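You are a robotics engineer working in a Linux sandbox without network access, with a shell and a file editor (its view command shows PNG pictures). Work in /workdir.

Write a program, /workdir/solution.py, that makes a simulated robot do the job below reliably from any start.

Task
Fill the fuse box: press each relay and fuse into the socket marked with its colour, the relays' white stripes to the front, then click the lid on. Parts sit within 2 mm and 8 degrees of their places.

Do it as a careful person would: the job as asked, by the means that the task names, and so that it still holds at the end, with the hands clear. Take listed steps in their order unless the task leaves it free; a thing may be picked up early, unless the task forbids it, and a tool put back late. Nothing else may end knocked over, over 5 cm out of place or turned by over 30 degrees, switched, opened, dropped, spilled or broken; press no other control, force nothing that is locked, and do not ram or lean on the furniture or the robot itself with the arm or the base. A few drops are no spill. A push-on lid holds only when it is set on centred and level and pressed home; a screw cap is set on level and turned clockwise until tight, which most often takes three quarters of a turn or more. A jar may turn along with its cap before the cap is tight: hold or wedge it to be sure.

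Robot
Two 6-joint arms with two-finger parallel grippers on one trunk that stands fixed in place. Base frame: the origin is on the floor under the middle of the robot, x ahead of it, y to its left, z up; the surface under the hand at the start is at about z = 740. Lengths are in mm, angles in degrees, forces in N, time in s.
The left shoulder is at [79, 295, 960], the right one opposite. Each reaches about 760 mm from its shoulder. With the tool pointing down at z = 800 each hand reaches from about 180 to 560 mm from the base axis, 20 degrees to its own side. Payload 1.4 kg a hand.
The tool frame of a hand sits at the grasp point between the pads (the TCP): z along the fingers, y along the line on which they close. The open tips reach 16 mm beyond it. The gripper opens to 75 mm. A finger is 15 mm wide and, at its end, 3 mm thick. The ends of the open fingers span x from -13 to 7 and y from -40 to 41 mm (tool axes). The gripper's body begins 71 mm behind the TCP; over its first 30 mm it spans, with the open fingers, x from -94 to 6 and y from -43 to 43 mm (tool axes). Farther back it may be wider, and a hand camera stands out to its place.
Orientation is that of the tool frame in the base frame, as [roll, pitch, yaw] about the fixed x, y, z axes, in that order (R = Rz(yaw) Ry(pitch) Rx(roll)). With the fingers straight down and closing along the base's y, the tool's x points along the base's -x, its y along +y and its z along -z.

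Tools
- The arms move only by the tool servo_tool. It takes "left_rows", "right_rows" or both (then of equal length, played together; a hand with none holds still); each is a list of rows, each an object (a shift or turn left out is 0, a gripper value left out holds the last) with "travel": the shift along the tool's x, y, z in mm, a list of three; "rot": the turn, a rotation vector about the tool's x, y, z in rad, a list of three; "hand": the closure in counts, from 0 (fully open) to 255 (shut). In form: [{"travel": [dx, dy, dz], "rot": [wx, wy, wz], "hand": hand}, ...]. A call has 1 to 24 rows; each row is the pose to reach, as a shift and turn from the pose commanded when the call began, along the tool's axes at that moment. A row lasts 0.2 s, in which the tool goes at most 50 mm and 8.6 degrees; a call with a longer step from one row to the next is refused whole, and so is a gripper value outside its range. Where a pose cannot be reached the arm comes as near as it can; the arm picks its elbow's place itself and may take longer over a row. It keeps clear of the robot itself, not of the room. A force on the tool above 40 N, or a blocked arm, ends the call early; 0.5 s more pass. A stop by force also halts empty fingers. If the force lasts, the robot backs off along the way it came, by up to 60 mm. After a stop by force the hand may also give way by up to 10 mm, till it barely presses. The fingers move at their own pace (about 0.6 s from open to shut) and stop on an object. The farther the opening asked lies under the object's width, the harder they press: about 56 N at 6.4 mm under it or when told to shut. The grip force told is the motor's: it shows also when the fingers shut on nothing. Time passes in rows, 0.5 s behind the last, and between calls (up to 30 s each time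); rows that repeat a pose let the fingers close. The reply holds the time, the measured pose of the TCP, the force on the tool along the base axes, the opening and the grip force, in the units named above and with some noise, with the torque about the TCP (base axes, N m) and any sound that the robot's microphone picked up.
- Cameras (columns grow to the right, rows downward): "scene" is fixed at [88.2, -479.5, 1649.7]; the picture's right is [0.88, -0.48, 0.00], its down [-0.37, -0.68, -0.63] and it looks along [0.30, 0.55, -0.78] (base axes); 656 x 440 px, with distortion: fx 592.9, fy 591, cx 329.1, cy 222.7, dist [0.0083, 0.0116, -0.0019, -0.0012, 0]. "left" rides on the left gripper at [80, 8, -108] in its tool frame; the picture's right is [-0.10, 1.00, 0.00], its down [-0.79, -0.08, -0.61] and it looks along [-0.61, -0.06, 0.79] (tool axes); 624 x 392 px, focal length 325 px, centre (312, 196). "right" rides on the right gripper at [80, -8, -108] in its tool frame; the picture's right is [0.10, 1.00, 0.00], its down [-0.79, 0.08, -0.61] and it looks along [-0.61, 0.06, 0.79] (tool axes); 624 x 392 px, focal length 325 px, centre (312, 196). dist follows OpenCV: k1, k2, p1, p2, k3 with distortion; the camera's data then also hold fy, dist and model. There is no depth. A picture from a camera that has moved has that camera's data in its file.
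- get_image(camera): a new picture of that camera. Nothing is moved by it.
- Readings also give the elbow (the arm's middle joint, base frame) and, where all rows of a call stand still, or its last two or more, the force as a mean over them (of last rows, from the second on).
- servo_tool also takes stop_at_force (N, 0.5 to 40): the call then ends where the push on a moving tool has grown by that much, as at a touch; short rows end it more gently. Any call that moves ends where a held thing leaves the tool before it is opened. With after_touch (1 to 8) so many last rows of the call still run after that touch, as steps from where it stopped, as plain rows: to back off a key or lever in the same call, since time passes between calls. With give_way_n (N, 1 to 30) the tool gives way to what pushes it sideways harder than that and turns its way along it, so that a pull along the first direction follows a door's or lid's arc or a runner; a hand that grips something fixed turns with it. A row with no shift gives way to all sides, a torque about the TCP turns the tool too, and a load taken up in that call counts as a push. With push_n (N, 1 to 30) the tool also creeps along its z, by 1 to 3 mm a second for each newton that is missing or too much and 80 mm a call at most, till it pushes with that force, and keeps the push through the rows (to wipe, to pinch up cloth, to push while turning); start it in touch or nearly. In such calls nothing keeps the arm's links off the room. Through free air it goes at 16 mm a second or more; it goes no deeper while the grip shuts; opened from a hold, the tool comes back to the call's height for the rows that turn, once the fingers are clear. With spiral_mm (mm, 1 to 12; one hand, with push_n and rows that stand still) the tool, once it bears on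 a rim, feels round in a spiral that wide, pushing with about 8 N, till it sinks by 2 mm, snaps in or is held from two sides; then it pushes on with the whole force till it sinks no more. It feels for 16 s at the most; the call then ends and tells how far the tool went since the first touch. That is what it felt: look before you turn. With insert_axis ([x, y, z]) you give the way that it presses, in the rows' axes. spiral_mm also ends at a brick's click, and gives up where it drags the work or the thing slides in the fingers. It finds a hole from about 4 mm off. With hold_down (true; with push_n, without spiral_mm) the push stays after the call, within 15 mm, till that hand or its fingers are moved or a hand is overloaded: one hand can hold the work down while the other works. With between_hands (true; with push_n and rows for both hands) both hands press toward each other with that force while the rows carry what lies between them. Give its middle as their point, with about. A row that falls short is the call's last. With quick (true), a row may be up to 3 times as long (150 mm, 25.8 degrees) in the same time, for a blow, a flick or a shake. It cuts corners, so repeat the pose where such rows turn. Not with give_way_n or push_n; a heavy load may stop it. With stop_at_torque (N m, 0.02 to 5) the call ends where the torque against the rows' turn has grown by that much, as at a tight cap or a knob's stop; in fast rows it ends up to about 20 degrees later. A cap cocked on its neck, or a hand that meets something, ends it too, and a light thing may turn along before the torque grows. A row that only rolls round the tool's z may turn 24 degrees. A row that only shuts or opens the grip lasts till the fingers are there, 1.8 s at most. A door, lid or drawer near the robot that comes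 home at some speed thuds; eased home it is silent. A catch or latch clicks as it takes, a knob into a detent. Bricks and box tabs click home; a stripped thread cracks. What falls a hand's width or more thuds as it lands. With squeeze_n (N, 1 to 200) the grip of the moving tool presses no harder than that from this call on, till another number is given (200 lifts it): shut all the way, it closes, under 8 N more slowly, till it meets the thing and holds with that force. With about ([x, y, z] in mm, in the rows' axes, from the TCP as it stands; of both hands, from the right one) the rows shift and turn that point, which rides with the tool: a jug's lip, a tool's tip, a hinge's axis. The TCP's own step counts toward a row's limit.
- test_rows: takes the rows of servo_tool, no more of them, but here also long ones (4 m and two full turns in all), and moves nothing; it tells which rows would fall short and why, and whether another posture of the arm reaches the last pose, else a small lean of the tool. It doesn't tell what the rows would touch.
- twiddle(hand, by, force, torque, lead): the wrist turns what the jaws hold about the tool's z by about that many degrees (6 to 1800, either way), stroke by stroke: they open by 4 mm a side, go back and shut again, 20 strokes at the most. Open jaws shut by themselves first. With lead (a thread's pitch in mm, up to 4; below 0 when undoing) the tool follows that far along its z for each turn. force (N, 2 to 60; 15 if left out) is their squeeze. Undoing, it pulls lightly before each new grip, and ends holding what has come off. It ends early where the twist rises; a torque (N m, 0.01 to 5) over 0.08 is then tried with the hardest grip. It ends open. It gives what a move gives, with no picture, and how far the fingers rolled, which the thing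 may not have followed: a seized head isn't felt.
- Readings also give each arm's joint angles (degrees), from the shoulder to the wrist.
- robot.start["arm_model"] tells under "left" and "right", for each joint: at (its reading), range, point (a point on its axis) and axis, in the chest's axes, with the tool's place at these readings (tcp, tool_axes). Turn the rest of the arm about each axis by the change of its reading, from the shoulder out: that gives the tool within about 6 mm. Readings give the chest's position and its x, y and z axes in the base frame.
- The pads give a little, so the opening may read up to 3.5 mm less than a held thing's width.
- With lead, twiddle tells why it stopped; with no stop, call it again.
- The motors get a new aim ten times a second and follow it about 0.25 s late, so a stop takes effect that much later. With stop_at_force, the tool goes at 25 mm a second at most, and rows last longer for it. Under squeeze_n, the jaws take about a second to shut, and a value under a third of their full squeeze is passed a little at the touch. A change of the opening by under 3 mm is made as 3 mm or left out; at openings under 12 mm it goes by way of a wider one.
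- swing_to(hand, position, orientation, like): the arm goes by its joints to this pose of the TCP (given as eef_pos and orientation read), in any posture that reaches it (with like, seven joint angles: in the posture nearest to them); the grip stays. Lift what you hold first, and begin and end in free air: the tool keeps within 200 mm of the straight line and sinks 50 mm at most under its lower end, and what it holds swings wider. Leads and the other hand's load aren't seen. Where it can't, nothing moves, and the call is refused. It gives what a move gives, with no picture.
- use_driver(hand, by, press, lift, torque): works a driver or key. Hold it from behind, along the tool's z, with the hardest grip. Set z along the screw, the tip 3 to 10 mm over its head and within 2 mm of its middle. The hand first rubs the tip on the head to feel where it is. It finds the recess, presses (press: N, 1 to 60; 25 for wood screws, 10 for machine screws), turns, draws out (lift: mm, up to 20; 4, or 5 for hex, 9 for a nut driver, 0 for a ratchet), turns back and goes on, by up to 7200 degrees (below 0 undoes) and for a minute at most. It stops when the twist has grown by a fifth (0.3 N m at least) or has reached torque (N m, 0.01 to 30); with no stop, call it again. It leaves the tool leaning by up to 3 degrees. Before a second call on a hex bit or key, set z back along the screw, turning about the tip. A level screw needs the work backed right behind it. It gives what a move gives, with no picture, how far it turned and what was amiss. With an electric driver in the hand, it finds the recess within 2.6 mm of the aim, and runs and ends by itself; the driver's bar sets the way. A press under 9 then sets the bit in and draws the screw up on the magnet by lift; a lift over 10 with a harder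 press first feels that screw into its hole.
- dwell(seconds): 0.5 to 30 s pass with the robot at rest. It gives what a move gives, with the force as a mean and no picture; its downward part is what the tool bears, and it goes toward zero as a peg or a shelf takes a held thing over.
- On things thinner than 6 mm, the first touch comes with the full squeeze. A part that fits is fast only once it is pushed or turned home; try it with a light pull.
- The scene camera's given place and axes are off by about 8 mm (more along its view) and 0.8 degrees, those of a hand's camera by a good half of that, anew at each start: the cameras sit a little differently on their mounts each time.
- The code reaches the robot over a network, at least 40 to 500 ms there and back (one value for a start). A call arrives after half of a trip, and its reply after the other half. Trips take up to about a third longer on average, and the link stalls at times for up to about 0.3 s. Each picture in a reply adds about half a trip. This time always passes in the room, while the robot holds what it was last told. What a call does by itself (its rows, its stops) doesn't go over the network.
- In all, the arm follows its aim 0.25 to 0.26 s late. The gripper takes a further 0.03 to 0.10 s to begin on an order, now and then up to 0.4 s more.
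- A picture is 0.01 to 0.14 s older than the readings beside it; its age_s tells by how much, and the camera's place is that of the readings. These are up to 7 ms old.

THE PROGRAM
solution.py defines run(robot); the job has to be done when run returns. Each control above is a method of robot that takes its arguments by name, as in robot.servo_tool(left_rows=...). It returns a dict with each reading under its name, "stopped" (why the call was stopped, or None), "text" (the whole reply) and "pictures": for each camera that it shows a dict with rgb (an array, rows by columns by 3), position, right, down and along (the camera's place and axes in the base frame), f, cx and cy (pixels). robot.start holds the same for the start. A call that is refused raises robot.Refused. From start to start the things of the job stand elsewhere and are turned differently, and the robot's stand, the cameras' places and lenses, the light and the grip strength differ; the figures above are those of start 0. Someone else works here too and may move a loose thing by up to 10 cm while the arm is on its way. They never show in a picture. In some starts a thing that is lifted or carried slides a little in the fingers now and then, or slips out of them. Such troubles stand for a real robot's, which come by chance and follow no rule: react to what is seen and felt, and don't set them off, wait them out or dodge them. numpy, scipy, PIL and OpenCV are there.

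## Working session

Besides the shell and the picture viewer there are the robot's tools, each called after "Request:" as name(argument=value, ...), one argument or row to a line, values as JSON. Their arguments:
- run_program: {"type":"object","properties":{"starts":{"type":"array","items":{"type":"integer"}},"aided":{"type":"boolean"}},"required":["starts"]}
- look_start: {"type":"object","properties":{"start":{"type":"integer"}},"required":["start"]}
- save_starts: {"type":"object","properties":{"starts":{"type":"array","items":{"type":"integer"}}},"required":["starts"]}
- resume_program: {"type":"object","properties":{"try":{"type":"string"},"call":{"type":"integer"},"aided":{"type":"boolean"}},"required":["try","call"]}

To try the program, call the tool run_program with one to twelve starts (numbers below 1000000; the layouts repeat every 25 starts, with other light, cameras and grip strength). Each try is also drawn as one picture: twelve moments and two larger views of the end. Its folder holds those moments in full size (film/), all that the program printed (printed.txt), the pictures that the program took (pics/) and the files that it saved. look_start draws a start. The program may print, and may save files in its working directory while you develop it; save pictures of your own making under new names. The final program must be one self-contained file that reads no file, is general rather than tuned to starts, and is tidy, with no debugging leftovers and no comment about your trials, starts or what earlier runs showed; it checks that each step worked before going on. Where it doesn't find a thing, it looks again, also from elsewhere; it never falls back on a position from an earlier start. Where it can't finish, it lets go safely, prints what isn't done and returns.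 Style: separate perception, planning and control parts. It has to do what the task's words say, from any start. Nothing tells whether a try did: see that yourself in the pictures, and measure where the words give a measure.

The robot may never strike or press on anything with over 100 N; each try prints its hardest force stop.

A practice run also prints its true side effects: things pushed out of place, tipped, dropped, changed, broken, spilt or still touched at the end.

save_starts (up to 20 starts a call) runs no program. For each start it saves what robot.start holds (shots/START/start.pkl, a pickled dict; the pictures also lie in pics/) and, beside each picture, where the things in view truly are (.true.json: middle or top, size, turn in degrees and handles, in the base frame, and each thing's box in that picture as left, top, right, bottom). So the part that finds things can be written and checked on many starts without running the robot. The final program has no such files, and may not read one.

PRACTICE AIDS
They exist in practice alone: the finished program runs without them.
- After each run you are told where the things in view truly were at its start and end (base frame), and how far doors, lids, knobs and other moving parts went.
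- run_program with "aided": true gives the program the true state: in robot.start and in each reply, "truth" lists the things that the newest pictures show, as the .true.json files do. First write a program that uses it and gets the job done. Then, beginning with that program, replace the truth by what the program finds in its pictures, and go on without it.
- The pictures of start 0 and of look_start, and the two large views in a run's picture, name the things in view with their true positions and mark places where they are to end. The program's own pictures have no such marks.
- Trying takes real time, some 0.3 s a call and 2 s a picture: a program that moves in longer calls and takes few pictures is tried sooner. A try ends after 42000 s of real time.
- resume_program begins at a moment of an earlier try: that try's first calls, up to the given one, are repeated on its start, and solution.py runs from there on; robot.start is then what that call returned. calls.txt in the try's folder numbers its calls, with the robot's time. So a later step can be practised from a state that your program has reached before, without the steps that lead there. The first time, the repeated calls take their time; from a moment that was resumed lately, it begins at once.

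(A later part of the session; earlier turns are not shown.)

```bash
cd /workdir; cat src/c_vision.py src/f_things.py
```

```text
# ======================================================================================
# Perception: finding a shape in a picture and fitting its pose
# ======================================================================================

def colour_balance(picture):
    """Gains for red, green and blue that give the bench its usual colour."""
    rgb, gains = picture["rgb"][::2, ::2].reshape(-1, 3).astype(float), np.ones(3)
    for _ in range(3):
        red, green, blue = (rgb * gains).T
        wood = (red > 1.07 * green) & (green > 1.12 * blue) & (red < 2.3 * blue) & (red > 60)
        if wood.mean() > 0.02:
            gains = np.array(PAINT["wood"]) / np.median(rgb[wood], axis=0)
    return gains


class View:
    """One picture. told is the camera's pose by the readings; covered marks useless pixels."""

    def __init__(self, picture, balance=np.ones(3)):
        self.rgb = np.minimum(picture["rgb"] * balance, 255 * balance.min()).astype(np.float32)
        self.focal = np.array([picture["f"], picture.get("fy", picture["f"])])
        self.centre = np.array([picture["cx"], picture["cy"]]) - 0.5
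        self.distortion = np.array(picture.get("dist", np.zeros(5)), float)
        axes = np.array([picture["right"], picture["down"], picture["along"]]).T
        self.told = pose(picture["position"], Rotation.from_matrix(axes).as_matrix())
        self.covered = np.zeros(self.rgb.shape[:2], np.uint8)

    def pixels(self, points):
        """Where points given in the camera's frame show."""
        flat = points[..., :2] / np.maximum(points[..., 2:], 1e-3)
        if self.distortion.any():
            k1, k2, p1, p2, k3 = self.distortion
            x, y = np.clip(flat[..., 0], -2, 2), np.clip(flat[..., 1], -2, 2)
            r2 = x * x + y * y
            gain = 1 + r2 * (k1 + r2 * (k2 + r2 * k3))
            flat = np.stack([x * gain + 2 * p1 * x * y + p2 * (r2 + 2 * x * x),
                             y * gain + 2 * p2 * x * y + p1 * (r2 + 2 * y * y)], -1)
        return np.clip(flat * self.focal + self.centre, -5000, 5000)

    def colours(self, pixels, image=None):
        """The picture's values at a two-dimensional array of pixels."""
        image = self.rgb if image is None else image
        return cv2.remap(image, pixels.astype(np.float32), None, cv2.INTER_CUBIC, borderMode=cv2.BORDER_REPLICATE)

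    def usable(self, pixels):
        rows, columns = self.covered.shape
        u, v = np.round(pixels[..., 0]).astype(int), np.round(pixels[..., 1]).astype(int)
        inside = (u >= 3) & (u < columns - 3) & (v >= 3) & (v < rows - 3)
        return inside & (self.covered[np.clip(v, 0, rows - 1), np.clip(u, 0, columns - 1)] == 0)

    def cover(self, points, margin=3):
        """Mark the hull of points in the camera's frame as useless."""
        hull = cv2.convexHull(np.round(self.pixels(points)).astype(np.int32))
        cv2.fillConvexPoly(self.covered, hull, 1)
        cv2.polylines(self.covered, [hull], True, 1, 2 * margin + 1)


class EdgePoints:
    """Points along the edges of a shape that show in a view."""
    SPACING = 3.0

    def __init__(self, view, pieces, seen):
        eye = inverse(seen)[:3, 3]
        rows = []
        for owner, piece in enumerate(pieces):
            for ends, out, radius, contrast, weight in piece.lines(eye) if piece.weight else ():
                length = np.linalg.norm(np.diff(view.pixels(apply(seen, ends)), axis=0))
                if length < 4:
                    continue
                count = int(min((length - 4) / self.SPACING + 1, 60))
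                share = (2 + (length - 4) * (np.arange(count) + 0.5) / count) / length
                points = ends[0] + share[:, None] * (ends[1] - ends[0])
                along = unit(ends[1] - ends[0])
                across = unit(np.cross(along, ends[0] - eye))
                across *= np.sign(across @ out)
                rest = np.r_[across, along, contrast, weight, owner]
                rows.append(np.c_[points + radius * across, np.tile(rest, (count, 1))])
        table = np.vstack(rows) if rows else np.zeros((0, 14))
        in_camera = apply(seen, table[:, :3])
        keep = view.usable(view.pixels(in_camera)) & (in_camera[:, 2] > 20)
        for owner, piece in enumerate(pieces):
            if isinstance(piece, Block):
                keep &= ~piece.hides(eye, table[:, :3], 1.0) | (table[:, 13] == owner) | self.rests_on(piece, table)
        table = table[keep]
        self.points, self.across, self.along = table[:, :3], table[:, 3:6], table[:, 6:9]
        self.contrast, self.weight, self.owner = table[:, 9:12], table[:, 12], table[:, 13].astype(int)

    @staticmethod
    def rests_on(block, table):
        return apply(inverse(block.pose), table[:, :3])[:, 2] > block.half[2] - 0.7

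    def normals(self, view, seen):
        """Each point's pixel and the outward direction there."""
        at = view.pixels(apply(seen, self.points))
        normal = unit(view.pixels(apply(seen, self.points + 0.1 * self.along)) - at)[:, ::-1] * (1, -1)
        outward = view.pixels(apply(seen, self.points + 0.1 * self.across)) - at
        return at, normal * np.sign((outward * normal).sum(1))[:, None]

    def search(self, view, seen, reach):
        """For each point: the nearby edge in the picture, its normal, and how clear it is."""
        at, normal = self.normals(view, seen)
        tangent = normal[:, ::-1] * (1, -1)
        steps = np.arange(-2 * reach - 4, 2 * reach + 5) / 2
        line = at[:, None] + steps[None, :, None] * normal[:, None]
        profile = sum(view.colours(line + side * tangent[:, None]) for side in (-1.5, -0.5, 0.5, 1.5)) / 4
        slope = (profile[:, :-4] + profile[:, 1:-3] - profile[:, 3:-1] - profile[:, 4:]) / 3
        steps = steps[2:-2]
        directed = self.contrast.any(1)[:, None]
        response = np.where(directed, np.einsum("nsc,nc->ns", slope, self.contrast), np.linalg.norm(slope, axis=2))
        middle = response[:, 1:-1]
        peak = (middle >= response[:, :-2]) & (middle > response[:, 2:]) & (middle > 0)
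        merit = peak * np.sqrt(np.maximum(middle, 0)) * np.exp(-0.5 * (steps[1:-1] / (0.8 * reach)) ** 2)
        best, each = merit.argmax(1) + 1, np.arange(len(at))
        before, top, after = (response[each, best + k] for k in (-1, 0, 1))
        offset = steps[best] + 0.25 * (before - after) / np.minimum(before - 2 * top + after, -1e-6)
        clear = np.clip((top - 2.5) / 8, 0, 1) * (merit.max(1) > 0)
        return at + np.clip(offset, -reach - 1, reach + 1)[:, None] * normal, normal, clear


class Fit:
    """A shape's pose in the camera's frame, fitted to the edges in a view.

    freedom is how far the pose may be off the guess along and about the shape's x, y and z.
    support is the share of edge points that were found, count how many that is; strain is the squared
    distance from the guess in units of freedom.
    """
    SCATTER = 1.0

    def __init__(self, view, pieces, guess, freedom, reaches=(7, 5, 3, 2, 2), start=np.eye(4)):
        self.seen, self.support, self.count, self.strain = guess @ start, 0.0, 0, 0.0
        stiffness = np.diag(1 / np.array(freedom, float) ** 2)
        for reach in reaches:
            self.edges = EdgePoints(view, pieces, self.seen)
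            if len(self.edges.points) < 6:
                self.support, self.count = 0.0, 0
                return
            targets, normals, clear = self.edges.search(view, self.seen, reach)
            for tolerance in (reach, reach / 2, reach / 3.5):
                errors = self.step(view, targets, normals, clear, tolerance, guess, stiffness)
            self.found = (np.abs(errors) < 0.9) & (clear > 0.15)
            self.support, self.count = self.found.mean(), int(self.found.sum())
        off = inverse(guess) @ self.seen
        self.strain = np.sum((np.r_[off[:3, 3], turn_vector(off)] / freedom) ** 2)

    def step(self, view, targets, normals, clear, tolerance, guess, stiffness):
        points = self.edges.points
        in_camera = apply(self.seen, points)
        errors = ((targets - view.pixels(in_camera)) * normals).sum(1)
        scaled = normals * view.focal / in_camera[:, 2:]
        push = np.c_[scaled, -(scaled * in_camera[:, :2]).sum(1) / in_camera[:, 2]] @ self.seen[:3, :3]
        jacobian = np.c_[push, np.cross(points, push) * np.pi / 180]
        weights = self.edges.weight * clear / (1 + (errors / tolerance) ** 2) ** 2 / self.SCATTER ** 2
        off = inverse(guess) @ self.seen
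        self.information = jacobian.T @ (jacobian * weights[:, None]) + stiffness
        pull = jacobian.T @ (errors * weights) - stiffness @ np.r_[off[:3, 3], turn_vector(off)]
        change = np.linalg.solve(self.information, pull)
        self.seen = self.seen @ pose(change[:3], turn_about(change[3:]))
        return errors - jacobian @ change


def likely_poses(view, pieces, guess, span, turns=((0, 0, 0),), count=4):
    """The poses, shifted by up to span along the shape's axes, at which most of its edges meet contrast."""
    smooth = cv2.GaussianBlur(view.rgb, (0, 0), 1.5)
    slopes = [cv2.Sobel(smooth, cv2.CV_32F, 1 - k, k, scale=1 / 8) for k in (0, 1)]
    peaks = []
    for turn in turns:
        seen = guess @ pose(turn=turn_about(turn))
        edges = EdgePoints(view, pieces, seen)
        if len(edges.points) < 6:
            continue
        some = slice(None, None, len(edges.points) // 150 + 1)
        step = max(3.5 * np.median(apply(seen, edges.points)[:, 2]) / view.focal[0], max(span) / 12)
        grid = np.stack(np.meshgrid(*(np.arange(-(s // step), s // step + 1) * step for s in span), indexing="ij"), -1)
        pixels = view.pixels(apply(seen, edges.points[some]) + (grid.reshape(-1, 1, 3) @ guess[:3, :3].T))
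        normal, contrast = edges.normals(view, seen)[1][some], edges.contrast[some]
        slope = -sum(view.colours(pixels, slopes[k]) * normal[:, k:k + 1] for k in (0, 1))
        response = np.where(contrast.any(1), (slope * contrast).sum(2), np.linalg.norm(slope, axis=2))
        scores = np.sqrt(np.clip(response, 0, 16)).mean(1).reshape(grid.shape[:3])
        for at in map(tuple, np.argwhere(scores == maximum_filter(scores, 3))):
            peaks.append((scores[at], guess @ pose(grid[at], turn_about(turn))))
    return [place for _, place in sorted(peaks, key=lambda peak: -peak[0])[:count]]


def best_of(fits):
    return max(fits, key=lambda fit: fit.count * fit.support ** 2, default=None)


def align(view, pieces, guess, span, freedom, turns=((0, 0, 0),), enough=0.88):
    """Fit a shape at a guess; where that fails, at the likeliest poses around it."""
    fit = Fit(view, pieces, guess, freedom)
    if fit.support >= enough:
        return fit
    return best_of([fit] + [Fit(view, pieces, start, freedom) for start in likely_poses(view, pieces, guess, span, turns)])


def tint(rgb):
    """A colour without its brightness."""
    rgb = np.asarray(rgb, np.float32) + 4
    return rgb / rgb.sum(-1, keepdims=True)


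def shades(image):
    """How much like wood, how grey and how bright each pixel is; shadows change only the last."""
    near = [np.exp(-((tint(image) - tint(PAINT[name])) ** 2).sum(-1) / 0.065 ** 2) for name in ("wood", "white")]
    return 100 * np.dstack([*near, 0.6 * np.log(image.max(2) + 20.0)]).astype(np.float32)


def draw_flat(pieces, eye, half, cell):
    """A shape on the bench as it shows from the eye on the level plane through its origin."""
    fine = 3
    size = (2 * np.array(half) + 1) * fine
    canvas = np.full((*size, 3), PAINT["wood"], np.uint8)
    order = sorted(pieces, key=lambda piece: (piece.pose[2, 3] + piece.half[2] > 1,
                                              isinstance(piece, Mark), -np.linalg.norm(piece.pose[:3, 3] - eye)))
    for piece in order:
        for outline, paint in piece.faces(eye):
            flat = eye[:2] + (outline[:, :2] - eye[:2]) * (eye[2] / (eye[2] - outline[:, 2:]))
            corners = (flat / cell * fine + (size - 1) / 2)[:, ::-1]
            cv2.fillConvexPoly(canvas, np.round(corners * 16).astype(np.int32), paint.tolist(), shift=4)
    return cv2.resize(shades(canvas), None, fx=1 / fine, fy=1 / fine, interpolation=cv2.INTER_AREA)


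def likeness(image, valid, template):
    """Correlation of a template with the valid part of an image, lowered where little is valid."""
    def slide(picture, kernel):
        return cv2.matchTemplate(np.ascontiguousarray(picture), np.ascontiguousarray(kernel), cv2.TM_CCORR)

    ones = np.ones(template.shape[:2], np.float32)
    template = template - template.mean((0, 1))
    image = (image - image[valid > 0].mean(0)) * valid[..., None]
    count = slide(valid, ones) + 1e-3
    cross, image_spread = slide(image, template), slide((image ** 2).sum(2), ones)
    template_spread = slide(valid, (template ** 2).sum(2))
    for channel in range(image.shape[2]):
        image_sum, template_sum = slide(image[..., channel], ones), slide(valid, template[..., channel])
        cross -= image_sum * template_sum / count
        image_spread -= image_sum ** 2 / count
        template_spread -= template_sum ** 2 / count
    score = cross / np.sqrt(np.maximum(image_spread, 30 * count) * np.maximum(template_spread, 30 * count))
    return score * np.sqrt(np.minimum(count / (0.6 * ones.size), 1))


def search_bench(view, camera, pieces, guess, span, turns, cell):
    """The likeliest level poses of a shape within span of a guess, tried at some turns; best first."""
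    corners = np.vstack([piece.corners() for piece in pieces if isinstance(piece, Block)])
    half = np.ceil((np.abs(corners[:, :2]).max(0) + 14) / cell).astype(int)
    wide = half + int(np.ceil(span / cell))
    grid = np.dstack(np.meshgrid(*(np.arange(-n, n + 1) * cell for n in wide), [0.0], indexing="ij"))
    distance = np.linalg.norm(camera[:3, 3] - guess[:3, 3])
    smooth = cv2.GaussianBlur(shades(view.rgb), (0, 0), max(0.5 * cell * view.focal[0] / distance, 0.5))
    peaks = []
    for turn in turns:
        frame = guess @ level_pose((0, 0, 0), turn)
        in_camera = apply(inverse(camera) @ frame, grid)
        pixels = view.pixels(in_camera)
        valid = (view.usable(pixels) & (in_camera[..., 2] > 20)).astype(np.float32)
        if valid.sum() < 100:
            continue
        template = draw_flat(pieces, apply(inverse(frame), camera[:3, 3]), half, cell)
        scores = likeness(view.colours(pixels, smooth), valid, cv2.GaussianBlur(template, (0, 0), 0.6))
        for at in np.argwhere((scores == cv2.dilate(scores, np.ones((5, 5)))) & (scores > 0.3)):
            peaks.append((scores[tuple(at)], frame @ pose((*((at - wide + half) * cell), 0))))
    return [place for _, place in sorted(peaks, key=lambda peak: -peak[0])]


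def locate(view, camera, pieces, guess, span, turns, cell=3.0):
    """The best fit of a level shape near a guess, or None."""
    freedom = (15, 15, 15, 4, 4, 6)
    fit = best_of(Fit(view, pieces, inverse(camera) @ place, freedom, reaches=(12, 9, 7, 5, 3, 2, 2))
                  for place in search_bench(view, camera, pieces, guess, span, turns, cell)[:6])
    return fit and align(view, pieces, fit.seen, (15, 15, 15), freedom)


# ======================================================================================
# Perception: what stands where
# ======================================================================================

LOOSE_RISE = 8.0
ALL_TURNS = np.arange(-49, 50, 7)


class Seat:
    """A socket or a holder's slot.

    label is the colour that a socket asks for, holds that of the part in it, rise how far that part is above home.
    """

    def __init__(self, thing, kind, place):
        self.thing, self.kind, self.place = thing, kind, place
        self.label, self.holds, self.rise, self.fast = None, None, 0.0, False

    def __str__(self):
        number = [seat for seat in self.thing.seats if seat.kind is self.kind].index(self) + 1
        return f"{self.kind.name} place {number} from the left ({self.label})"

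    @property
    def done(self):
        return self.fast and self.holds == self.label

    def takes(self, source):
        """Whether the part in another seat, or loose in this one, is to end here."""
        wanted = source.kind is self.kind and source.holds == self.label and not source.done
        return wanted and (source is self if source.holds == source.label else not self.holds)

    def local(self, rise=None):
        return pose((*self.place, self.rise if rise is None else rise))

    def pose(self, arm, rise=None):
        return self.thing.pose(arm) @ self.local(rise)


class Thing:
    """Something that stands level. Each arm keeps its own sighting: the pose, and its sag at that time."""
    known = True

    def __init__(self, name, expected):
        self.name, self.latest, self.height = name, expected, expected[2, 3]
        self.seats, self.sightings, self.lost = [], {}, True

    def body(self):
        raise NotImplementedError

    def read(self, view, fit):
        """Note what a view tells of its seats."""

    def pieces(self, without=None):
        parts = [placed(seat.kind.pieces(seat.holds), seat.local())
                 for seat in self.seats if seat.holds and seat is not without]
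        return sum(parts, self.body())

    def pose(self, arm):
        return self.sightings[arm.side][0] if arm.side in self.sightings else self.latest

    def keep(self, arm, place):
        """Keep an arm's sighting; the other arm's is void if the thing has moved."""
        if np.linalg.norm((place - self.pose(arm))[:3, 3]) > 35:
            self.sightings.clear()
        self.latest = place
        self.sightings[arm.side] = place, arm.sag.copy()

    def attend(self, arm):
        """Give the arm the sag that goes with its sighting."""
        if arm.side in self.sightings:
            arm.sag = self.sightings[arm.side][1].copy()

    def fit(self, arm, view, span=130.0, without=None):
        """Its fit in a view, at its last pose or else within span of that; None where it doesn't show."""
        pieces, guess = self.pieces(without), self.pose(arm)
        fit = align(view, pieces, inverse(arm.camera) @ guess, (14, 14, 14), (8, 8, 8, 2, 2, 2))
        if span and (fit.support < 0.85 or arm.side not in self.sightings):
            fit = best_of(filter(None, [fit, locate(view, arm.camera, pieces, guess, span, ALL_TURNS - yaw_of(guess))]))
        place = arm.camera @ fit.seen
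        plausible = abs(place[2, 3] - self.height) < 30 and place[2, 2] > np.cos(np.radians(9))
        return fit if plausible and fit.support > 0.65 and fit.count > 60 else None

    def sight(self, arm, view, **options):
        """Fit it in a view and keep the result."""
        fit = self.fit(arm, view, **options)
        self.lost = not fit
        if fit:
            arm.level_by(fit.seen)
            self.keep(arm, arm.camera @ fit.seen)
        return fit


class Box(Thing):
    def __init__(self):
        super().__init__("fuse box", pose((520, 40, BENCH_Z + BOX_HEIGHT)))
        self.seats = [Seat(self, kind, place) for kind in (Relay, Fuse) for place in SOCKETS[kind]]

    def body(self):
        return box_pieces()

    @property
    def known(self):
        return all(seat.label for seat in self.seats)

    def read(self, view, fit):
        for seat in self.seats:
            seat.label = seat.label or label_colour(view, fit.seen, seat.kind, seat.place[1])


class Holder(Thing):
    def __init__(self, kind):
        super().__init__(kind.name + " holder", pose((440, 280 if kind is Relay else -230, BENCH_Z + HOLDER_HEIGHT)))
        self.kind, self.seats = kind, [Seat(self, kind, place) for place in HOLDER_SLOTS[kind]]
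        self.doubt(self.seats)

    def body(self):
        return holder_pieces(self.kind)

    def doubt(self, seats):
        """Have these slots read anew."""
        for seat in seats:
            seat.holds = "some " + self.kind.name

    @property
    def known(self):
        return all(seat.holds in (None, *self.kind.colours) for seat in self.seats)

    def read(self, view, fit):
        grey = top_brightness(view, fit.seen, self.pieces())
        for seat in self.seats:
            if grey and seat.holds not in (None, *self.kind.colours):
                colour = part_colour(view, fit.seen @ seat.local(), self.kind, grey)
                if colour is not None:
                    seat.holds = colour or None


class Lid(Thing):
    def __init__(self):
        super().__init__("lid", pose((590, 330, BENCH_Z + LID_HEIGHT)))
        self.fast = False

    def body(self):
        return lid_pieces()


class Load:
    """What a hand holds. grip is its pose in the tool frame; it may slide down and turn about the closing line."""
    SLIDES = [pose(Z * slide, turn_about(Y * turn)) for slide in (0, -4, 4, -8, 8, -12) for turn in (0, -7, 7)]

    def __init__(self, name, pieces, width, grip):
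        axis = np.abs(grip[1, :3]).argmax()
        squared = turn_about(np.degrees(np.cross(grip[:3, axis] * np.sign(grip[1, axis]), Y))) @ grip[:3, :3]
        up = squared[:, 2 if axis < 2 else 0]
        self.first = self.grip = pose(grip[:3, 3] * (1, axis == 2, 1), squared)
        self.pivot = inverse(self.grip) @ pose(turn=np.c_[np.cross(Y, up), Y, up])
        self.name, self.pieces, self.width = name, placed(pieces, inverse(self.pivot)), width

    def track(self, arm, view):
        """Find it between the fingers and mask it in the view. Seen from straight above, a slide wouldn't show."""
        cover_hand(view, arm.mount, self.width + 1, pads=False)
        guess = inverse(arm.mount) @ self.first @ self.pivot
        fit = max((Fit(view, self.pieces, guess, (1.2, 1, 4, 1, 3.5, 1), (5, 3, 2, 2), slide) for slide in self.SLIDES),
                  key=lambda fit: fit.count * fit.support - fit.strain)
        if fit.support > 0.55 and unit(inverse(guess)[:3, 3])[2] < 0.9:
            self.grip = arm.mount @ fit.seen @ inverse(self.pivot)
        cover_hand(view, arm.mount, arm.gap)
        if self.pieces[0].colour != "clear":
            corners = apply(self.pivot, self.pieces[0].corners())
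            view.cover(apply(inverse(arm.mount) @ self.grip, np.r_[corners, corners * (0.8, 0.8, 1) - Z * Fuse.pins]))
        return fit

    def tool_for(self, place):
        return place @ inverse(self.grip)

    @property
    def clearance(self):
        """How far the fingertips are above its origin."""
        return apply(inverse(self.grip), FINGER_OUTLINE[3:5])[:, 2].min()
```

```bash
cd /workdir; cat src/g_strays.py src/k_plan.py src/l_regrasp.py
```

```text
# ======================================================================================
# Perception: parts that have fallen
# ======================================================================================

UPRIGHT, HEAD_DOWN = np.eye(3), turn_about(X * 180)
ON_SIDE = [turn_about(X * 90) @ turn_about(Z * 90 * quarters) for quarters in range(4)]


def extent(kind):
    """The corners of the box round a part with its pins."""
    return CORNER_SIGNS * (kind.length, kind.width, kind.height + kind.pins) / 2 + Z * (kind.height - kind.pins) / 2


def resting(kind, turn):
    """A turned part's pose over the point of a level surface that lies under its body's middle."""
    centred = pose(turn=turn) @ pose(-Z * kind.height / 2)
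    return shifted(centred, Z * -apply(centred, extent(kind))[:, 2].min())


class Stray(Thing):
    """A part that is in no seat. Its own frame is level; local is the part's pose in that frame."""

    def __init__(self, kind, colour, turn, place):
        super().__init__(f"{colour} {kind.name}", place)
        self.kind, self.colour, self.local = kind, colour, resting(kind, turn)

    def body(self):
        return placed(whole_part(self.kind, self.colour), self.local)

    def fit(self, arm, view, **_):
        guess = inverse(arm.camera) @ self.pose(arm)
        fit = align(view, self.body(), guess, (18, 18, 18), (8, 8, 8, 1.5, 1.5, 4), enough=1.1)
        return fit if fit.support > 0.42 else None


def of_colour(rgb, colour):
    """Which pixels may belong to a part of this colour."""
    if colour not in HUES:
        return purity(rgb) < 0.16
    like_wood = hue_gap(np.array(PAINT["wood"]), colour) < 45
    return (hue_gap(rgb, colour) < 30) & (purity(rgb) > (0.42 if like_wood else 0.25))


def stray_spots(arm, view, kind, colour, things):
    """The points of the bench or of a thing's top that bear a part-sized patch of a colour that no thing explains."""
    unexplained, tops = copy.deepcopy(view), []
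    for thing in things:
        fit = thing.fit(arm, view, span=0)
        seen = fit.seen if fit else inverse(arm.camera) @ thing.pose(arm)
        tops.append((arm.camera @ seen, thing.body()[0].half))
        for piece in thing.pieces():
            corners = apply(seen @ piece.pose, CORNER_SIGNS * (piece.half + 2))
            alike = piece.colour in (*HUES, "some fuse", "print") if colour in HUES else piece.colour != "clear"
            if alike and corners[:, 2].min() > 20:
                unexplained.cover(corners, margin=1)
    mask = (of_colour(cv2.GaussianBlur(view.rgb, (0, 0), 0.7), colour) & (unexplained.covered == 0)).astype(np.uint8)
    mask = cv2.morphologyEx(cv2.morphologyEx(mask, cv2.MORPH_CLOSE, np.ones((3, 3))), cv2.MORPH_OPEN, np.ones((5, 5)))
    _, _, sizes, middles = cv2.connectedComponentsWithStats(mask)
    spots = []
    for size, middle in zip(sizes[1:, cv2.CC_STAT_AREA], middles[1:]):
        ray = arm.camera[:3, :3] @ np.r_[(middle - view.centre) / view.focal, 1]
        for top, half in tops + [(pose(Z * BENCH_Z), np.full(3, np.inf))]:
            depth = (top[2, 3] + kind.width / 2 - arm.camera[2, 3]) / min(ray[2], -0.05)
            spot = arm.camera[:3, 3] + depth * ray - Z * kind.width / 2
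            if all(np.abs(apply(inverse(top), spot))[:2] < half[:2]):
                if 0.2 < size * (depth / view.focal[0]) ** 2 / (kind.length * kind.height) < 3.5:
                    spots.append(spot)
                break
    return spots


def pins_show(view, pieces, seen):
    """The share of a part's pins, as far as its body doesn't hide them, that looks like metal."""
    points = np.vstack([apply(piece.pose, np.outer(np.linspace(-4, 4, 5), Z)) for piece in pieces if piece.colour == "pin"])
    points = points[~pieces[0].hides(inverse(seen)[:3, 3], points, 0.5)]
    return np.mean(purity(view.colours(view.pixels(apply(seen, points))[None])) < 0.2) if len(points) > 2 else 0.75


def identify(arm, view, kind, colour, spot):
    """The part that lies at a spot, with the face it rests on and its turn; None where there is no such part."""
    turns = [HEAD_DOWN, *ON_SIDE, UPRIGHT] if kind is Relay else [HEAD_DOWN, ON_SIDE[0]] + [UPRIGHT] * int(spot[2] > BENCH_Z + 10)
    options = []
    for turn in turns:
        pieces, yaws = placed(whole_part(kind, colour), resting(kind, turn)), np.outer(np.arange(0, 360, 10), Z)
        for start in likely_poses(view, pieces, inverse(arm.camera) @ pose(spot), (24, 24, 0), yaws, count=8):
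            fit = Fit(view, pieces, start, (8, 8, 8, 2, 2, 8))
            options.append((fit.count * fit.support ** 2 * (1 + pins_show(view, pieces, fit.seen)), fit, turn))
    _, fit, turn = max(options, key=lambda option: option[0], default=(0, None, None))
    if fit is None or fit.count < 30 or fit.support < (0.45 if colour in HUES else 0.68):
        return None
    place = arm.camera @ fit.seen
    return Stray(kind, colour, turn, level_pose(place[:3, 3], yaw_of(place)))


# ======================================================================================
# Planning: grasps, views and the order of the parts
# ======================================================================================

TRAVEL_Z, LOWEST_VIEW_Z = 860.0, 830.0
LEANS = (20, 24, 28, 32, 36, 16, 12, 8)
ROOM, LEAST_ROOM = 36.0, 3.0


def at_height(tool, z):
    return shifted(tool, Z * (z - tool[2, 3]))


def hands_meet(first, second):
    """Whether two hands at these poses would be in each other's way."""
    sides = [apply(tool, [TIPS[:3, 3], WRIST])[:, 1] for tool in (first, second)]
    return np.abs(sides[0][:, None] - sides[1]).min() < 330


def grasp_of(kind, lean):
    """The tool in a part's frame: the fingertips end a little above its underside."""
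    return hand_pose((0, 0, 22.5 if kind is Relay else 21.5), 0, lean)


def lid_grasp(lean):
    """The tool in the lid's frame: the fingertips are on the ends of the handle."""
    return hand_pose((-5, 0, 19.5), 0, lean)


def room_at(arm, tools, height=TRAVEL_Z):
    """The least joint margin at these poses and on the way up from them."""
    return min(arm.margin(each) for tool in tools for each in (tool, at_height(tool, height)))


def choose_lean(arm, places, grasp, leans=LEANS, height=TRAVEL_Z):
    """The first lean that has room at all the places, else the one with the most room; and that room."""
    options = []
    for lean in leans:
        room = room_at(arm, [place @ grasp(lean) for place in places], height)
        if room >= ROOM:
            return lean, room
        options.append((room, lean))
    return max(options)[::-1]


def viewpoint(arm, target, distance=300.0, swing=0.0):
    """A pose from which a point shows clear of the fingers; None where the arm reaches none."""
    out = target - arm.linkage.points[0]
    ahead = arm.mount[:3, 3] + distance * turn_about(-Y * 21) @ Z
    for lean in (0, 10, 20, 30, 38):
        for share in (0, 0.5, 1):
            turn = hand_pose((0, 0, 0), swing + share * np.degrees(np.arctan2(out[1], out[0])), lean)
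            tool = shifted(turn, target - apply(turn, ahead))
            tool = at_height(tool, max(tool[2, 3], LOWEST_VIEW_Z))
            if arm.margin(tool) > 12:
                return tool
    return None


def search_targets(arm, near):
    """Points to look at for a thing: where it is expected, around there, then all the bench on that arm's side."""
    side = 1 if arm.side == "left" else -1
    bench = [np.array([x, side * y, near[2]]) for x in (380, 560) for y in (0, 200, 400)]
    around = [near + shift for shift in (0 * X, 70 * side * Y, -50 * X, -70 * side * Y, 50 * X)]
    return around[:2] + sorted(around[2:] + bench, key=lambda point: np.linalg.norm(point - near))


class Carry:
    """One arm takes a part from a seat to a socket."""

    def __init__(self, arm, source, socket):
        self.arm, self.source, self.socket = arm, source, socket
        self.lean, self.room = choose_lean(arm, [source.pose(arm), socket.pose(arm, 0)],
                                           lambda lean: grasp_of(source.kind, lean))

    @property
    def ease(self):
        return min(self.room, ROOM) - 0.3 * abs(self.lean - LEANS[0])


def best_carry(arms, source, socket):
    return max((Carry(arm, source, socket) for arm in arms), key=lambda carry: carry.ease)


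def plan_part(arms, box, source, socket):
    """The first carry toward a socket: straight there, or to a free socket from which either arm goes on."""
    direct = best_carry(arms, source, socket)
    if direct.room >= ROOM - (14 if source.thing is box else 6):
        return direct
    stops = [seat for seat in box.seats if seat.kind is socket.kind and not seat.holds and seat is not socket]
    routes = [[direct]] + [[best_carry(arms, source, stop), best_carry(arms, stop, socket)] for stop in stops]
    route = max(routes, key=lambda carries: min(carry.ease for carry in carries) - 3 * len(carries))
    return route[0] if min(carry.room for carry in route) > LEAST_ROOM else None


def plan_next(arms, box, holders):
    """The next carry, or None. Parts that rest in the box come first; sockets far from their holder are filled first."""
    sides = {holder.kind: holder.latest[1, 3] for holder in holders}
    sockets = sorted(box.seats, key=lambda seat: -abs(seat.pose(arms[0])[1, 3] - sides[seat.kind]))
    for thing in (box, *holders):
        for socket in sockets:
            carries = filter(None, (plan_part(arms, box, source, socket) for source in thing.seats if socket.takes(source)))
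            carry = max(carries, key=lambda carry: carry.ease, default=None)
            if carry:
                return carry
    return None


def missing_parts(box, holders):
    """The kind and colour of each part that a socket asks for and no seat holds."""
    wanted = Counter((seat.kind, seat.label) for seat in box.seats)
    return list(wanted - Counter((seat.kind, seat.holds) for thing in (box, *holders) for seat in thing.seats))


# ======================================================================================
# Planning: how a fallen part gets into a socket
# ======================================================================================

def filled(corners):
    """Points all through the hull of some corners."""
    corners = np.array(corners, float)
    return np.unique(np.linspace(corners[:, None], corners[None], 5).reshape(-1, 3), axis=0)


FINGER_POINTS = filled([*FINGER_OUTLINE, FINGER_PAD[3]])
HAND_POINTS = np.r_[filled(HAND_CORNERS[:8]), filled(np.r_[HAND_CORNERS[8:], WRIST + CORNER_SIGNS * 35])]


class Obstacles:
    """The things on the bench, as blocks."""

    def __init__(self, things):
        self.blocks = [(inverse(thing.latest @ piece.pose), piece.half)
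                       for thing in things for piece in thing.pieces() if isinstance(piece, Block)]

    def distance(self, points):
        """How far each point is from the nearest block; below 0 inside one."""
        beyond = np.array([np.abs(apply(back, points)) - half for back, half in self.blocks])
        return (np.linalg.norm(np.maximum(beyond, 0), axis=-1) + np.minimum(beyond.max(-1), 0)).min(0)

    def missed_by(self, tool, gap, floor):
        """Whether the hand keeps off the blocks and the floor, with more to spare the farther from its fingertips."""
        hand = np.vstack([HAND_POINTS] + [on_finger(FINGER_POINTS, sign, gap) for sign in (-1, 1)])
        points, needed = apply(tool, hand), 0.07 * np.linalg.norm(hand - TIPS[:3, 3], axis=1) - 3
        low = points[:, 2] < BENCH_Z + 95
        return np.all(points[:, 2] - floor > needed) and np.all(self.distance(points[low]) > needed[low])

    def free_spot(self, y):
        """A clear point of the bench's front, near a given y."""
        grid = np.array([(x, y + side, BENCH_Z) for x in range(330, 451, 20) for side in range(-160, 161, 20)])
        merit = np.minimum(self.distance(grid), 90) - 0.25 * np.linalg.norm(grid - (380, y, BENCH_Z), axis=1)
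        return grid[merit.argmax()]


def stray_grips(kind):
    """The tool's poses in a part's frame that hold it by two opposite sides, each with the width held."""
    reach = inverse(TIPS) @ pose(Z * min(kind.width / 2 - 4, 6))
    return [(hand_pose(Z * kind.height / 2, yaw, lean) @ reach, kind.length if yaw % 180 else kind.width)
            for yaw in (0, 90, 180, 270) for lean in np.arange(0, 360, 7.5)]


class Regrasp:
    """The best way of a stray part into a free socket, by way of other rests on the bench where need be.

    A hold is an arm with the number of a grip. A way's worth is its least room, less a cost for each move.
    first_move is the arm, the grip, its width and the socket or pose to go to; None where there is no way.
    """
    MOVE_COST = 12.0

    def __init__(self, arms, seats, obstacles, stray):
        self.arms, self.obstacles, self.kind, self.grips = arms, obstacles, stray.kind, stray_grips(stray.kind)
        self.rooms, self.ends = {}, {}
        here = self.holds(stray.latest @ stray.local, stray.latest[2, 3])
        for seat in seats:
            if seat.kind is self.kind and not seat.holds:
                self.offer(self.holds(seat.thing.latest @ seat.local(-2)), ROOM if seat.label else LEAST_ROOM, seat)
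        if here and self.best(here)[0] < ROOM - self.MOVE_COST:
            rests = [(self.holds(place), place) for place in self.rests()]
            for holds, place in rests * 4:
                self.offer(holds, self.best(holds)[0] - self.MOVE_COST, place)
        self.worth, hold = self.best(here)
        self.first_move = hold and (hold[0], *self.grips[hold[1]], self.ends[hold][1])

    def rests(self):
        """The poses in which the part stays on a free spot; a fuse doesn't stand on its pins."""
        turns = [UPRIGHT, *ON_SIDE] if self.kind is Relay else ON_SIDE[::2]
        spots = [self.obstacles.free_spot(y) for y in (-150, 0, 150)]
        return [level_pose(spot, yaw) @ resting(self.kind, turn) for spot in spots for yaw in range(0, 360, 30) for turn in turns]

    def room(self, arm, tool):
        key = arm.side, *np.round(np.r_[tool[:3, 3] / 25, tool[:3, :2].ravel() * 20] + 0.01)
        if key not in self.rooms:
            self.rooms[key] = room_at(arm, [tool])
        return self.rooms[key]

    def holds(self, place, floor=BENCH_Z):
        """The room of each hold in which the part can be taken or left at a pose."""
        holds = {}
        for number, (grip, width) in enumerate(self.grips):
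            tool = place @ grip
            if tool[2, 2] < -0.69 and abs(tool[2, 1]) < 0.1:
                rooms = {(arm, number): self.room(arm, tool) for arm in self.arms}
                if max(rooms.values()) > LEAST_ROOM and self.obstacles.missed_by(tool, width + 12, floor):
                    holds.update({hold: room for hold, room in rooms.items() if room > LEAST_ROOM})
        return holds

    def offer(self, holds, worth, end):
        """Note an end for each hold that knows no better one."""
        for hold, room in holds.items():
            if min(room, worth) > self.ends.get(hold, [-np.inf])[0]:
                self.ends[hold] = min(room, worth), end

    def best(self, holds):
        options = [(min(room, self.ends[hold][0]), hold) for hold, room in holds.items() if hold in self.ends]
        return max(options, key=lambda option: option[0], default=(-np.inf, None))


def bench_targets(near):
    """Points to look at that cover the bench, the nearest to a given one first."""
    grid = [np.array([x, y, BENCH_Z]) for x in (290, 420, 550, 680) for y in (-420, -130, 130, 420)]
    return [np.r_[near[:2], BENCH_Z]] + sorted(grid, key=lambda point: np.linalg.norm(point - near))


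def plan_drag(arms, obstacles, stray):
    """An arm, its pose in the stray's frame with the fingertips on top of the part, and a shift into the open; or None."""
    start = stray.latest[:3, 3]
    shifts = [turn_about(Z * angle) @ X * 70 for angle in range(0, 360, 15)]
    shift = max(shifts, key=lambda shift: min(*obstacles.distance(start + np.outer((0.5, 1), shift)), 45)
                - 0.25 * np.linalg.norm(start + shift - obstacles.free_spot(start[1] / 2)))
    top = start + Z * apply(stray.local, extent(stray.kind))[:, 2].max()
    options = []
    for arm, yaw, lean in product(arms, range(-75, 76, 15), (8, 16, 24, 32, 40)):
        tool = hand_pose(top, yaw, lean) @ inverse(TIPS)
        ends = [tool, shifted(tool, shift)]
        if all(obstacles.missed_by(end, 0, start[2]) for end in ends):
            options.append((min(room_at(arm, ends), ROOM) - 0.1 * lean, arm, inverse(stray.latest) @ tool))
    room, arm, tool = max(options, key=lambda option: option[0], default=(0, None, None))
    return (arm, tool, shift) if room > 0 else None
```

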